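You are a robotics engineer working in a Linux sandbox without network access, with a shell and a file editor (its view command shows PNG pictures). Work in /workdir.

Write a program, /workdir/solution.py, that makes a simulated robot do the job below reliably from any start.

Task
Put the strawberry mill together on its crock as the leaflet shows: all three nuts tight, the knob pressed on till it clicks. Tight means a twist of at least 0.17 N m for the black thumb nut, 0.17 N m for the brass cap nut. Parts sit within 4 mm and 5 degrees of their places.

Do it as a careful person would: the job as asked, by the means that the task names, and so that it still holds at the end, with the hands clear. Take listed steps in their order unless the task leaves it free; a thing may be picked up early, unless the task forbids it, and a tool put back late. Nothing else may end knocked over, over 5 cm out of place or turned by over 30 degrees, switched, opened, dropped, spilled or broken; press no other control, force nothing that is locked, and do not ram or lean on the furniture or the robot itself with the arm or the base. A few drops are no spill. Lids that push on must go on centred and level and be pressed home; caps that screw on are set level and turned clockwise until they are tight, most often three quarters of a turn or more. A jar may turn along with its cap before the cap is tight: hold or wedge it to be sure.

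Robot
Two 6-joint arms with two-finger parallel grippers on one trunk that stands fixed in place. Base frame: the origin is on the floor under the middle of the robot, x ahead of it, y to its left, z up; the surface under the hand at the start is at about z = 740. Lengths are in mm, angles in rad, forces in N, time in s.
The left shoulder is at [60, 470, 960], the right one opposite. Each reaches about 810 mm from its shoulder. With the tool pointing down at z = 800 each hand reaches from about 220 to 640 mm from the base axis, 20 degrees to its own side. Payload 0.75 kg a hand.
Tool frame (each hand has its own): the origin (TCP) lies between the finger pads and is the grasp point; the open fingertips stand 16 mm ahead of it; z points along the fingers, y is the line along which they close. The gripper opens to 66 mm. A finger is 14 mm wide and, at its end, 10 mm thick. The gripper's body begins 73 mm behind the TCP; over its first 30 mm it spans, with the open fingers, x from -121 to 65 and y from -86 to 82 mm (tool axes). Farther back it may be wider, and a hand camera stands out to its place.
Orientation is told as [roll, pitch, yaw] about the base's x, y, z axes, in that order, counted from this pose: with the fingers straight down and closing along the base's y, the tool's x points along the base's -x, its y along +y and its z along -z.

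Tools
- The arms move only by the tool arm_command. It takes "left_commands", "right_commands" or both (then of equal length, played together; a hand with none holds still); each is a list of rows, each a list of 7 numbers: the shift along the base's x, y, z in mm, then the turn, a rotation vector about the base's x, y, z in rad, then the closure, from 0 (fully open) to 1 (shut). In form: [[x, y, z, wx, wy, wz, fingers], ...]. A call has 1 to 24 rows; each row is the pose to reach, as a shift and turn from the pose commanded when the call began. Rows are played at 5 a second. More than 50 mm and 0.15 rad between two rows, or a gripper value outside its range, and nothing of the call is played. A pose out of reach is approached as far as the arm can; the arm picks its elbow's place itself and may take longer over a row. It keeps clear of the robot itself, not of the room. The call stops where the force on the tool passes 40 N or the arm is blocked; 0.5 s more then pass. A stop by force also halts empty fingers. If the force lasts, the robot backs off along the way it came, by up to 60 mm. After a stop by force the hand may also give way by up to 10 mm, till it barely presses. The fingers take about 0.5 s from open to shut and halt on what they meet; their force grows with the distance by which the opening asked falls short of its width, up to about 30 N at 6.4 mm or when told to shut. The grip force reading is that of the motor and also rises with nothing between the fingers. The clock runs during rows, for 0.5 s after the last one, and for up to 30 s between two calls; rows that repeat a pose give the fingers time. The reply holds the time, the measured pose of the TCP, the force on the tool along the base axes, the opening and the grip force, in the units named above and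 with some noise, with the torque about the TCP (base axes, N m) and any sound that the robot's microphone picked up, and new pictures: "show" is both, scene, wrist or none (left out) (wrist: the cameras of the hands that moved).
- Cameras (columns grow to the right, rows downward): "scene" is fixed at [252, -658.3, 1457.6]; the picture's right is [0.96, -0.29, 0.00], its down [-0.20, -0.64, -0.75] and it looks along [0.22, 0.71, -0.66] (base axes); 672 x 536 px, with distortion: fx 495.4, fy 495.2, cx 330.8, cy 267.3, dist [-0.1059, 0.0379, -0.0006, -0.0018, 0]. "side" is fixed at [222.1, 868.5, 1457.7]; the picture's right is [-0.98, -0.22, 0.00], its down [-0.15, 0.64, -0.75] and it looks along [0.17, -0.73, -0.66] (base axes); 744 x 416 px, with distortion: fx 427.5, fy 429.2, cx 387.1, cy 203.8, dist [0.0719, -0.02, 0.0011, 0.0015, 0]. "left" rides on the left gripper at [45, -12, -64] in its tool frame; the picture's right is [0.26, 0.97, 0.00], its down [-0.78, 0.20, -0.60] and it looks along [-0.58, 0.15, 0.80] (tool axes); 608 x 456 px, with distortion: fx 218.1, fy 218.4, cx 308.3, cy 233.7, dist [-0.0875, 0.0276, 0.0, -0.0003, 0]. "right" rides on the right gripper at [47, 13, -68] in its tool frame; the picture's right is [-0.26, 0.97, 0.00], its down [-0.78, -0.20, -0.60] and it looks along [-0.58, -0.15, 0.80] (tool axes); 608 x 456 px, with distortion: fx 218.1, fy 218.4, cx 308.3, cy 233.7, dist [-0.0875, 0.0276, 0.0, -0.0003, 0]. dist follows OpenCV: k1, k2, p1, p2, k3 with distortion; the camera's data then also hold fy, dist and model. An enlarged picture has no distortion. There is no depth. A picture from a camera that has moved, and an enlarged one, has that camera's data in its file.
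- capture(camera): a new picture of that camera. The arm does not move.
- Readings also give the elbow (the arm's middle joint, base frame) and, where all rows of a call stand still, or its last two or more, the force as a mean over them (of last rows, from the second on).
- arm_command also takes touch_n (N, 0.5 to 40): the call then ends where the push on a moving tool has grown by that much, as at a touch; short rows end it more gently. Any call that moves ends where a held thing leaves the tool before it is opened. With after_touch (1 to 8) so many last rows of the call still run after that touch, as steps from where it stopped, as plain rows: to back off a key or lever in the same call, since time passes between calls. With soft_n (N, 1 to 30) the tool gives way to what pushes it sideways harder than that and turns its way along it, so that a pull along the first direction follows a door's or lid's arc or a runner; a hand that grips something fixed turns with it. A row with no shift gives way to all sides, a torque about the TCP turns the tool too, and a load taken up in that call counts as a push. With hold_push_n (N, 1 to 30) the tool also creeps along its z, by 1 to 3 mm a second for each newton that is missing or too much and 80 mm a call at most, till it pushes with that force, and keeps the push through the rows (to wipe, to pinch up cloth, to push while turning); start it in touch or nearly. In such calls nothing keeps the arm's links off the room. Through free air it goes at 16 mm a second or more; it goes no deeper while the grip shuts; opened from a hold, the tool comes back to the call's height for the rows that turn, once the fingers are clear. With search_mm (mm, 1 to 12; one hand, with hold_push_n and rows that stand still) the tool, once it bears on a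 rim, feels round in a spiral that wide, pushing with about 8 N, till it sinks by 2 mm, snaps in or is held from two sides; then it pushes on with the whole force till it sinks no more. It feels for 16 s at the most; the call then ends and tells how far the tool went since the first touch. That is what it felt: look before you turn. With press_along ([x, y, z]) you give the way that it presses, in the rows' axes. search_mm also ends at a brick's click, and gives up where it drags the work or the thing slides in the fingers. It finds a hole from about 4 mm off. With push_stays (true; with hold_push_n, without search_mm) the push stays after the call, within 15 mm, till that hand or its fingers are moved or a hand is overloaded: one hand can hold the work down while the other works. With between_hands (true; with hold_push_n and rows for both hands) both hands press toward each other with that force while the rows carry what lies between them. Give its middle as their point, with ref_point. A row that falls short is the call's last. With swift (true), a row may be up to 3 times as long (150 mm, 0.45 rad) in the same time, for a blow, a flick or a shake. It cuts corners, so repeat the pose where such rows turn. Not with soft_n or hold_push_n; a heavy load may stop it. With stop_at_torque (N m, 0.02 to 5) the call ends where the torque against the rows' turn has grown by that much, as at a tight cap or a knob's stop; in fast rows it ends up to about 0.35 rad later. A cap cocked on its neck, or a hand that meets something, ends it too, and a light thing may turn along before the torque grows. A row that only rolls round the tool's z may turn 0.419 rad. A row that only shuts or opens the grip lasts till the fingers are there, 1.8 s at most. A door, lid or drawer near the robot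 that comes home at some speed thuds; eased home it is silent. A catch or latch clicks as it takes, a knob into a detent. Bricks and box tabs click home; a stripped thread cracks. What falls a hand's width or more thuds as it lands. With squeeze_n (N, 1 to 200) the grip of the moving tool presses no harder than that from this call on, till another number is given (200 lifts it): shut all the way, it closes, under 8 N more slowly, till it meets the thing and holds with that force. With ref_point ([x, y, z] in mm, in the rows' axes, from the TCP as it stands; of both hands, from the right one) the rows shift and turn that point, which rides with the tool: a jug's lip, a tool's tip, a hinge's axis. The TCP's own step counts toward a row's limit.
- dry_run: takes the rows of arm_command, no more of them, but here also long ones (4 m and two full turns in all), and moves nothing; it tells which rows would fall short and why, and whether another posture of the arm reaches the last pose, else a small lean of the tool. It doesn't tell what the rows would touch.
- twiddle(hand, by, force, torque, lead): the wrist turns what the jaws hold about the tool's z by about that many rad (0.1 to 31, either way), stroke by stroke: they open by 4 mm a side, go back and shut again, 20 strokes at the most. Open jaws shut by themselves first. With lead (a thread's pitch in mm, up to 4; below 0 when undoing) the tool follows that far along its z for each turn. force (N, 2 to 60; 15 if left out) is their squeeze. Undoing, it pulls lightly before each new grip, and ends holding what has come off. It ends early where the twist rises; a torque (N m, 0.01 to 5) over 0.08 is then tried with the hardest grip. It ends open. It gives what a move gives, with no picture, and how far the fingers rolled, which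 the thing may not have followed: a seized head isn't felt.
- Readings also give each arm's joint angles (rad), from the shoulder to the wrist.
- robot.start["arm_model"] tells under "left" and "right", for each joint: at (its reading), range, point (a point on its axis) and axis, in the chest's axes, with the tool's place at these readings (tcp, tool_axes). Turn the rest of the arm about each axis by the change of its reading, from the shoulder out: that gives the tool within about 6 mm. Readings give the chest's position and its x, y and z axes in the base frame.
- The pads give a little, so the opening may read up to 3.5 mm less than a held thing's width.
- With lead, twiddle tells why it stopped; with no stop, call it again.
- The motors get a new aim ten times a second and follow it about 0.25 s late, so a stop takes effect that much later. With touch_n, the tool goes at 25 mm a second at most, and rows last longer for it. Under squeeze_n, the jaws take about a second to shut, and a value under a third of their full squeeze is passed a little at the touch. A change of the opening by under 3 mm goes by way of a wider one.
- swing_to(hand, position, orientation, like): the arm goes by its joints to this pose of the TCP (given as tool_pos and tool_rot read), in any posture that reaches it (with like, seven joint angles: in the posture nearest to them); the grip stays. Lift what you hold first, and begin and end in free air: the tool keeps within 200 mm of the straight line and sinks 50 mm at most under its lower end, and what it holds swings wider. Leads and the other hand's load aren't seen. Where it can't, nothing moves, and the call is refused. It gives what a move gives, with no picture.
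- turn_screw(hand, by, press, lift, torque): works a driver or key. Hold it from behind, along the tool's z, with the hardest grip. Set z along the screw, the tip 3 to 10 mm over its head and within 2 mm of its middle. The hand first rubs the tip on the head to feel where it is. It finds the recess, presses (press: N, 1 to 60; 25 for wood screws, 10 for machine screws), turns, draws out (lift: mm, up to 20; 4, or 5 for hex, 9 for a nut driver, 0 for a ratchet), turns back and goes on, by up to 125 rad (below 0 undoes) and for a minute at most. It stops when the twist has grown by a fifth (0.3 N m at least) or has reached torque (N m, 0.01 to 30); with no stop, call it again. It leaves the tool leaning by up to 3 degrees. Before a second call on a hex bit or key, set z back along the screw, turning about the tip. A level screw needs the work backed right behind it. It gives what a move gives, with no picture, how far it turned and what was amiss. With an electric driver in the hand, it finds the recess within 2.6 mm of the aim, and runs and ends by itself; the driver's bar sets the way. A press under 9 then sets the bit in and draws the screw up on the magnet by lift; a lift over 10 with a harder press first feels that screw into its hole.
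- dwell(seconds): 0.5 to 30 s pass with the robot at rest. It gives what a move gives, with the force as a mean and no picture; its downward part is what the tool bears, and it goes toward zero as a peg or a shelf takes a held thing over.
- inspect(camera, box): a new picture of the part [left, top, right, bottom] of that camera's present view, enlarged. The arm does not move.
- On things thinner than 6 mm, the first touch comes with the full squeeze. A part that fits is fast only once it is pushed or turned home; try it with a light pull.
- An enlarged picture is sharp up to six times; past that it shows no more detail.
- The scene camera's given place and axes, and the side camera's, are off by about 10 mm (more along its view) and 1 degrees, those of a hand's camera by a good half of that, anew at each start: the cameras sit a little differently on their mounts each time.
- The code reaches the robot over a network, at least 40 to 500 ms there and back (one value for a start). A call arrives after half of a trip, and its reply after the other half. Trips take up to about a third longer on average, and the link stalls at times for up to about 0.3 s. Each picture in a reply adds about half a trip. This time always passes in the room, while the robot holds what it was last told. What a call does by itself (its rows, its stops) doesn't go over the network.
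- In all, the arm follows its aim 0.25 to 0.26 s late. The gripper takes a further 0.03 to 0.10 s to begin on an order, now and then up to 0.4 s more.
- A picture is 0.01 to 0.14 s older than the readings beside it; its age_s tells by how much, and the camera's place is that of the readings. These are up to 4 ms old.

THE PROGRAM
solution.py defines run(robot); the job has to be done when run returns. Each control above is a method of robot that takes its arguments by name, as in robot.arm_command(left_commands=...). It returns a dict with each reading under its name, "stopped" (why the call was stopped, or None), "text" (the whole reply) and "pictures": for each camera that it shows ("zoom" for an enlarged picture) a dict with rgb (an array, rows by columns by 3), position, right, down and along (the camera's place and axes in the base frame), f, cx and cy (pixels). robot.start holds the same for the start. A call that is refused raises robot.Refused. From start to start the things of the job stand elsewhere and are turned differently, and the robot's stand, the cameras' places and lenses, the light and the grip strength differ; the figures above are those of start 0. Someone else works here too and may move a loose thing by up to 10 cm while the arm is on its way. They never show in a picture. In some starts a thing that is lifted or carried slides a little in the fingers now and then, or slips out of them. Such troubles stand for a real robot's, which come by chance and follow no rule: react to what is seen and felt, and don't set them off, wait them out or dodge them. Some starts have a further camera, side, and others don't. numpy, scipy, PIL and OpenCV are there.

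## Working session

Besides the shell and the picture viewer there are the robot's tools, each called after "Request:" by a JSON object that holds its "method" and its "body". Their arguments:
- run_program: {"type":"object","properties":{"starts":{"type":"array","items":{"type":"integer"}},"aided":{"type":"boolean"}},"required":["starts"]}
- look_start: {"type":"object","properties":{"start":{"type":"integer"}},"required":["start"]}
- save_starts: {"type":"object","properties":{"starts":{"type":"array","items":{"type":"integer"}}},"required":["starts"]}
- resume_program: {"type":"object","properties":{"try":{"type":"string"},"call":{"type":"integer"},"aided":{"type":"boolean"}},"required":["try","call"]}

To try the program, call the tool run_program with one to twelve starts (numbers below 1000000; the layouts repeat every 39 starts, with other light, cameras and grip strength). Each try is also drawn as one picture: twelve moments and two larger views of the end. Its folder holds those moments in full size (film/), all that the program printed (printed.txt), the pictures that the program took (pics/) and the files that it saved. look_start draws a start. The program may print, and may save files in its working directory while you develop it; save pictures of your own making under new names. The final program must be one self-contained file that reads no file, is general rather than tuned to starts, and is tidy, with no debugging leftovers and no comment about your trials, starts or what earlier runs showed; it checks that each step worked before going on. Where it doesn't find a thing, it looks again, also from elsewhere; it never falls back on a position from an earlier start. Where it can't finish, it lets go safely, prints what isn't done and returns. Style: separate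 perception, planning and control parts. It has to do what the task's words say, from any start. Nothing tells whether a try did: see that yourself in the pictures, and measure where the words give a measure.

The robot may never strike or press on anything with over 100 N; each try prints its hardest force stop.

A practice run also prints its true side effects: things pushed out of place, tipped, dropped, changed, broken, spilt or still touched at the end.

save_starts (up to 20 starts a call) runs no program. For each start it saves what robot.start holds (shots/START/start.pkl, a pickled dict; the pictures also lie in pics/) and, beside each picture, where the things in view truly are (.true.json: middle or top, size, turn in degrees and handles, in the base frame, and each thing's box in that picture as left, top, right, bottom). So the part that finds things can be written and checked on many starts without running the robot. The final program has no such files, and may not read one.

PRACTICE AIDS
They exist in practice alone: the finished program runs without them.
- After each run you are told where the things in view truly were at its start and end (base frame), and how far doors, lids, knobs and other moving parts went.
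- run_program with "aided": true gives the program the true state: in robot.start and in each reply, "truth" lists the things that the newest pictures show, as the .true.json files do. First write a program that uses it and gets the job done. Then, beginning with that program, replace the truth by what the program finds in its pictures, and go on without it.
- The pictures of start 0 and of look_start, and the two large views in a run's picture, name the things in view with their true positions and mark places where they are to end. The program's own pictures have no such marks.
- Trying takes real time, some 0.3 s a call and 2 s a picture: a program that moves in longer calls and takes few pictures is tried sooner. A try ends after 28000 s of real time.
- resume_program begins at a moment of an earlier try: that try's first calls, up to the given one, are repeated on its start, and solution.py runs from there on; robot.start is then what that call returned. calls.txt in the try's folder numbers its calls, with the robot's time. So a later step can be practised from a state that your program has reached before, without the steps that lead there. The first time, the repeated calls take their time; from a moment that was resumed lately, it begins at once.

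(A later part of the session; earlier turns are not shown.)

Request:
{"method": "run_program", "body": {"starts": [0,3,14], "aided": true}}

```text
start 0: the program ran to its end; ended at 465 s after 239 calls; force stops 0; side effects: none; picture: runs/032_start0/film.png
truly, at the start (base frame, mm): stoneware crock middle [507.0, 45.0, 795.0], turned 165.0 degrees; mill hopper middle [552.0, 467.0, 775.0], turned -95.0 degrees; sieve disc middle [369.0, 451.0, 754.0], turned 96.0 degrees; mill paddle middle [322.0, 53.0, 773.0], turned -3.0 degrees; red bridge bar middle [434.0, -213.0, 759.0], turned -1.0 degrees; mill crank middle [425.0, -318.0, 757.0], turned -93.0 degrees; black thumb nut middle [344.0, -103.0, 747.0], turned -62.0 degrees; black thumb nut middle [404.0, -167.0, 751.0], turned 153.0 degrees; brass cap nut middle [337.0, -21.0, 748.0], turned 6.0 degrees; red crank knob middle [462.0, -93.0, 757.0], turned -96.0 degrees; yellow hopper tray middle [459.0, 405.0, 749.0], turned -84.0 degrees; yellow crank tray middle [433.0, -263.0, 748.0], turned -91.0 degrees
truly, at the end (base frame, mm): stoneware crock middle [404.0, 200.0, 795.0], turned -165.0 degrees; mill hopper middle [404.0, 200.0, 831.0], turned -165.0 degrees; sieve disc middle [404.0, 200.0, 813.0], turned 32.0 degrees; mill paddle middle [322.0, 53.0, 773.0], turned -3.0 degrees; red bridge bar middle [434.0, -213.0, 759.0], turned -1.0 degrees; mill crank middle [425.0, -318.0, 757.0], turned -93.0 degrees; black thumb nut middle [344.0, -103.0, 747.0], turned -62.0 degrees; black thumb nut middle [404.0, -167.0, 751.0], turned 153.0 degrees; brass cap nut middle [337.0, -21.0, 748.0], turned 6.0 degrees; red crank knob middle [462.0, -93.0, 757.0], turned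 -96.0 degrees; yellow crank tray middle [433.0, -263.0, 748.0], turned -91.0 degrees; yellow hopper tray middle [459.0, 405.0, 749.0], turned -84.0 degrees
239 <run_path>.Setback: the sieve is not to be found

start 3: the program ran to its end; ended at 692 s after 438 calls; force stops 0; side effects: bm nut0 is still touched; picture: runs/032_start3/film.png
truly, at the start (base frame, mm): stoneware crock middle [402.0, -48.0, 795.0], turned 46.0 degrees; mill hopper middle [502.0, 350.0, 775.0], turned -91.0 degrees; sieve disc middle [348.0, 408.0, 754.0], turned 89.0 degrees; mill paddle middle [444.0, 152.0, 773.0], turned 88.0 degrees; red bridge bar middle [455.0, -255.0, 759.0], turned 0.0 degrees; mill crank middle [473.0, -213.0, 764.0], turned 1.0 degrees; black thumb nut middle [498.0, -462.0, 747.0], turned 139.0 degrees; black thumb nut middle [324.0, -240.0, 751.0], turned 155.0 degrees; brass cap nut middle [639.0, -236.0, 748.0], turned 140.0 degrees; red crank knob middle [642.0, -453.0, 757.0], turned -43.0 degrees; yellow crank tray middle [455.0, -305.0, 748.0], turned -90.0 degrees; yellow hopper tray middle [432.0, 352.0, 749.0], turned -91.0 degrees
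truly, at the end (base frame, mm): stoneware crock middle [324.0, -91.0, 795.0], turned -14.0 degrees; mill hopper middle [327.0, -91.0, 831.0], turned 166.0 degrees; sieve disc middle [328.0, -91.0, 813.0], turned -178.0 degrees; mill paddle middle [331.0, -91.0, 840.0], turned 106.0 degrees; red bridge bar middle [332.0, -91.0, 854.0], turned 5.0 degrees; mill crank middle [472.0, -233.0, 760.0], turned 8.0 degrees; black thumb nut middle [420.0, -86.0, 908.0], turned 30.0 degrees; black thumb nut middle [330.0, -245.0, 751.0], turned 155.0 degrees; brass cap nut middle [639.0, -236.0, 748.0], turned 140.0 degrees; red crank knob middle [642.0, -453.0, 757.0], turned -43.0 degrees; yellow crank tray middle [461.0, -309.0, 748.0], turned -90.0 degrees; yellow hopper tray middle [432.0, 352.0, 749.0], turned -91.0 degrees; mill leaflet middle [772.0, -18.0, 873.0], turned -90.0 degrees
438 <run_path>.Setback: the place for the nut is not to be seen

start 14: the program ran to its end; ended at 625 s after 397 calls; force stops 0; side effects: bm bridge is still touched; picture: runs/032_start14/film.png
truly, at the start (base frame, mm): stoneware crock middle [556.0, -97.0, 795.0], turned 0.0 degrees; mill hopper middle [640.0, 313.0, 775.0], turned 150.0 degrees; sieve disc middle [437.0, 307.0, 754.0], turned -122.0 degrees; mill paddle middle [416.0, 92.0, 773.0], turned -134.0 degrees; red bridge bar middle [555.0, -305.0, 759.0], turned 0.0 degrees; mill crank middle [474.0, -370.0, 757.0], turned -83.0 degrees; black thumb nut middle [562.0, -405.0, 751.0], turned -120.0 degrees; black thumb nut middle [694.0, -126.0, 747.0], turned 9.0 degrees; brass cap nut middle [485.0, -519.0, 748.0], turned -62.0 degrees; red crank knob middle [746.0, -375.0, 757.0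], turned 162.0 degrees; teal t-shirt middle [614.0, 780.0, 742.0]; yellow crank tray middle [555.0, -355.0, 748.0], turned -90.0 degrees; yellow hopper tray middle [548.0, 292.0, 749.0], turned -90.0 degrees
truly, at the end (base frame, mm): stoneware crock middle [406.0, -139.0, 795.0], turned -21.0 degrees; mill hopper middle [408.0, -140.0, 831.0], turned 159.0 degrees; sieve disc middle [410.0, -139.0, 813.0], turned -178.0 degrees; mill paddle middle [410.0, -139.0, 839.0], turned 172.0 degrees; red bridge bar middle [405.0, -139.0, 889.0], turned -21.0 degrees; mill crank middle [474.0, -370.0, 757.0], turned -83.0 degrees; black thumb nut middle [562.0, -405.0, 751.0], turned -120.0 degrees; black thumb nut middle [694.0, -126.0, 747.0], turned 9.0 degrees; brass cap nut middle [485.0, -519.0, 748.0], turned -62.0 degrees; red crank knob middle [746.0, -375.0, 757.0], turned 162.0 degrees; yellow crank tray middle [555.0, -355.0, 748.0], turned -90.0 degrees; yellow hopper tray middle [545.0, 292.0, 749.0], turned -90.0 degrees; mill leaflet middle [840.0, -74.0, 873.0], turned -86.0 degrees
397 <run_path>.Setback: the bar does not go in
```

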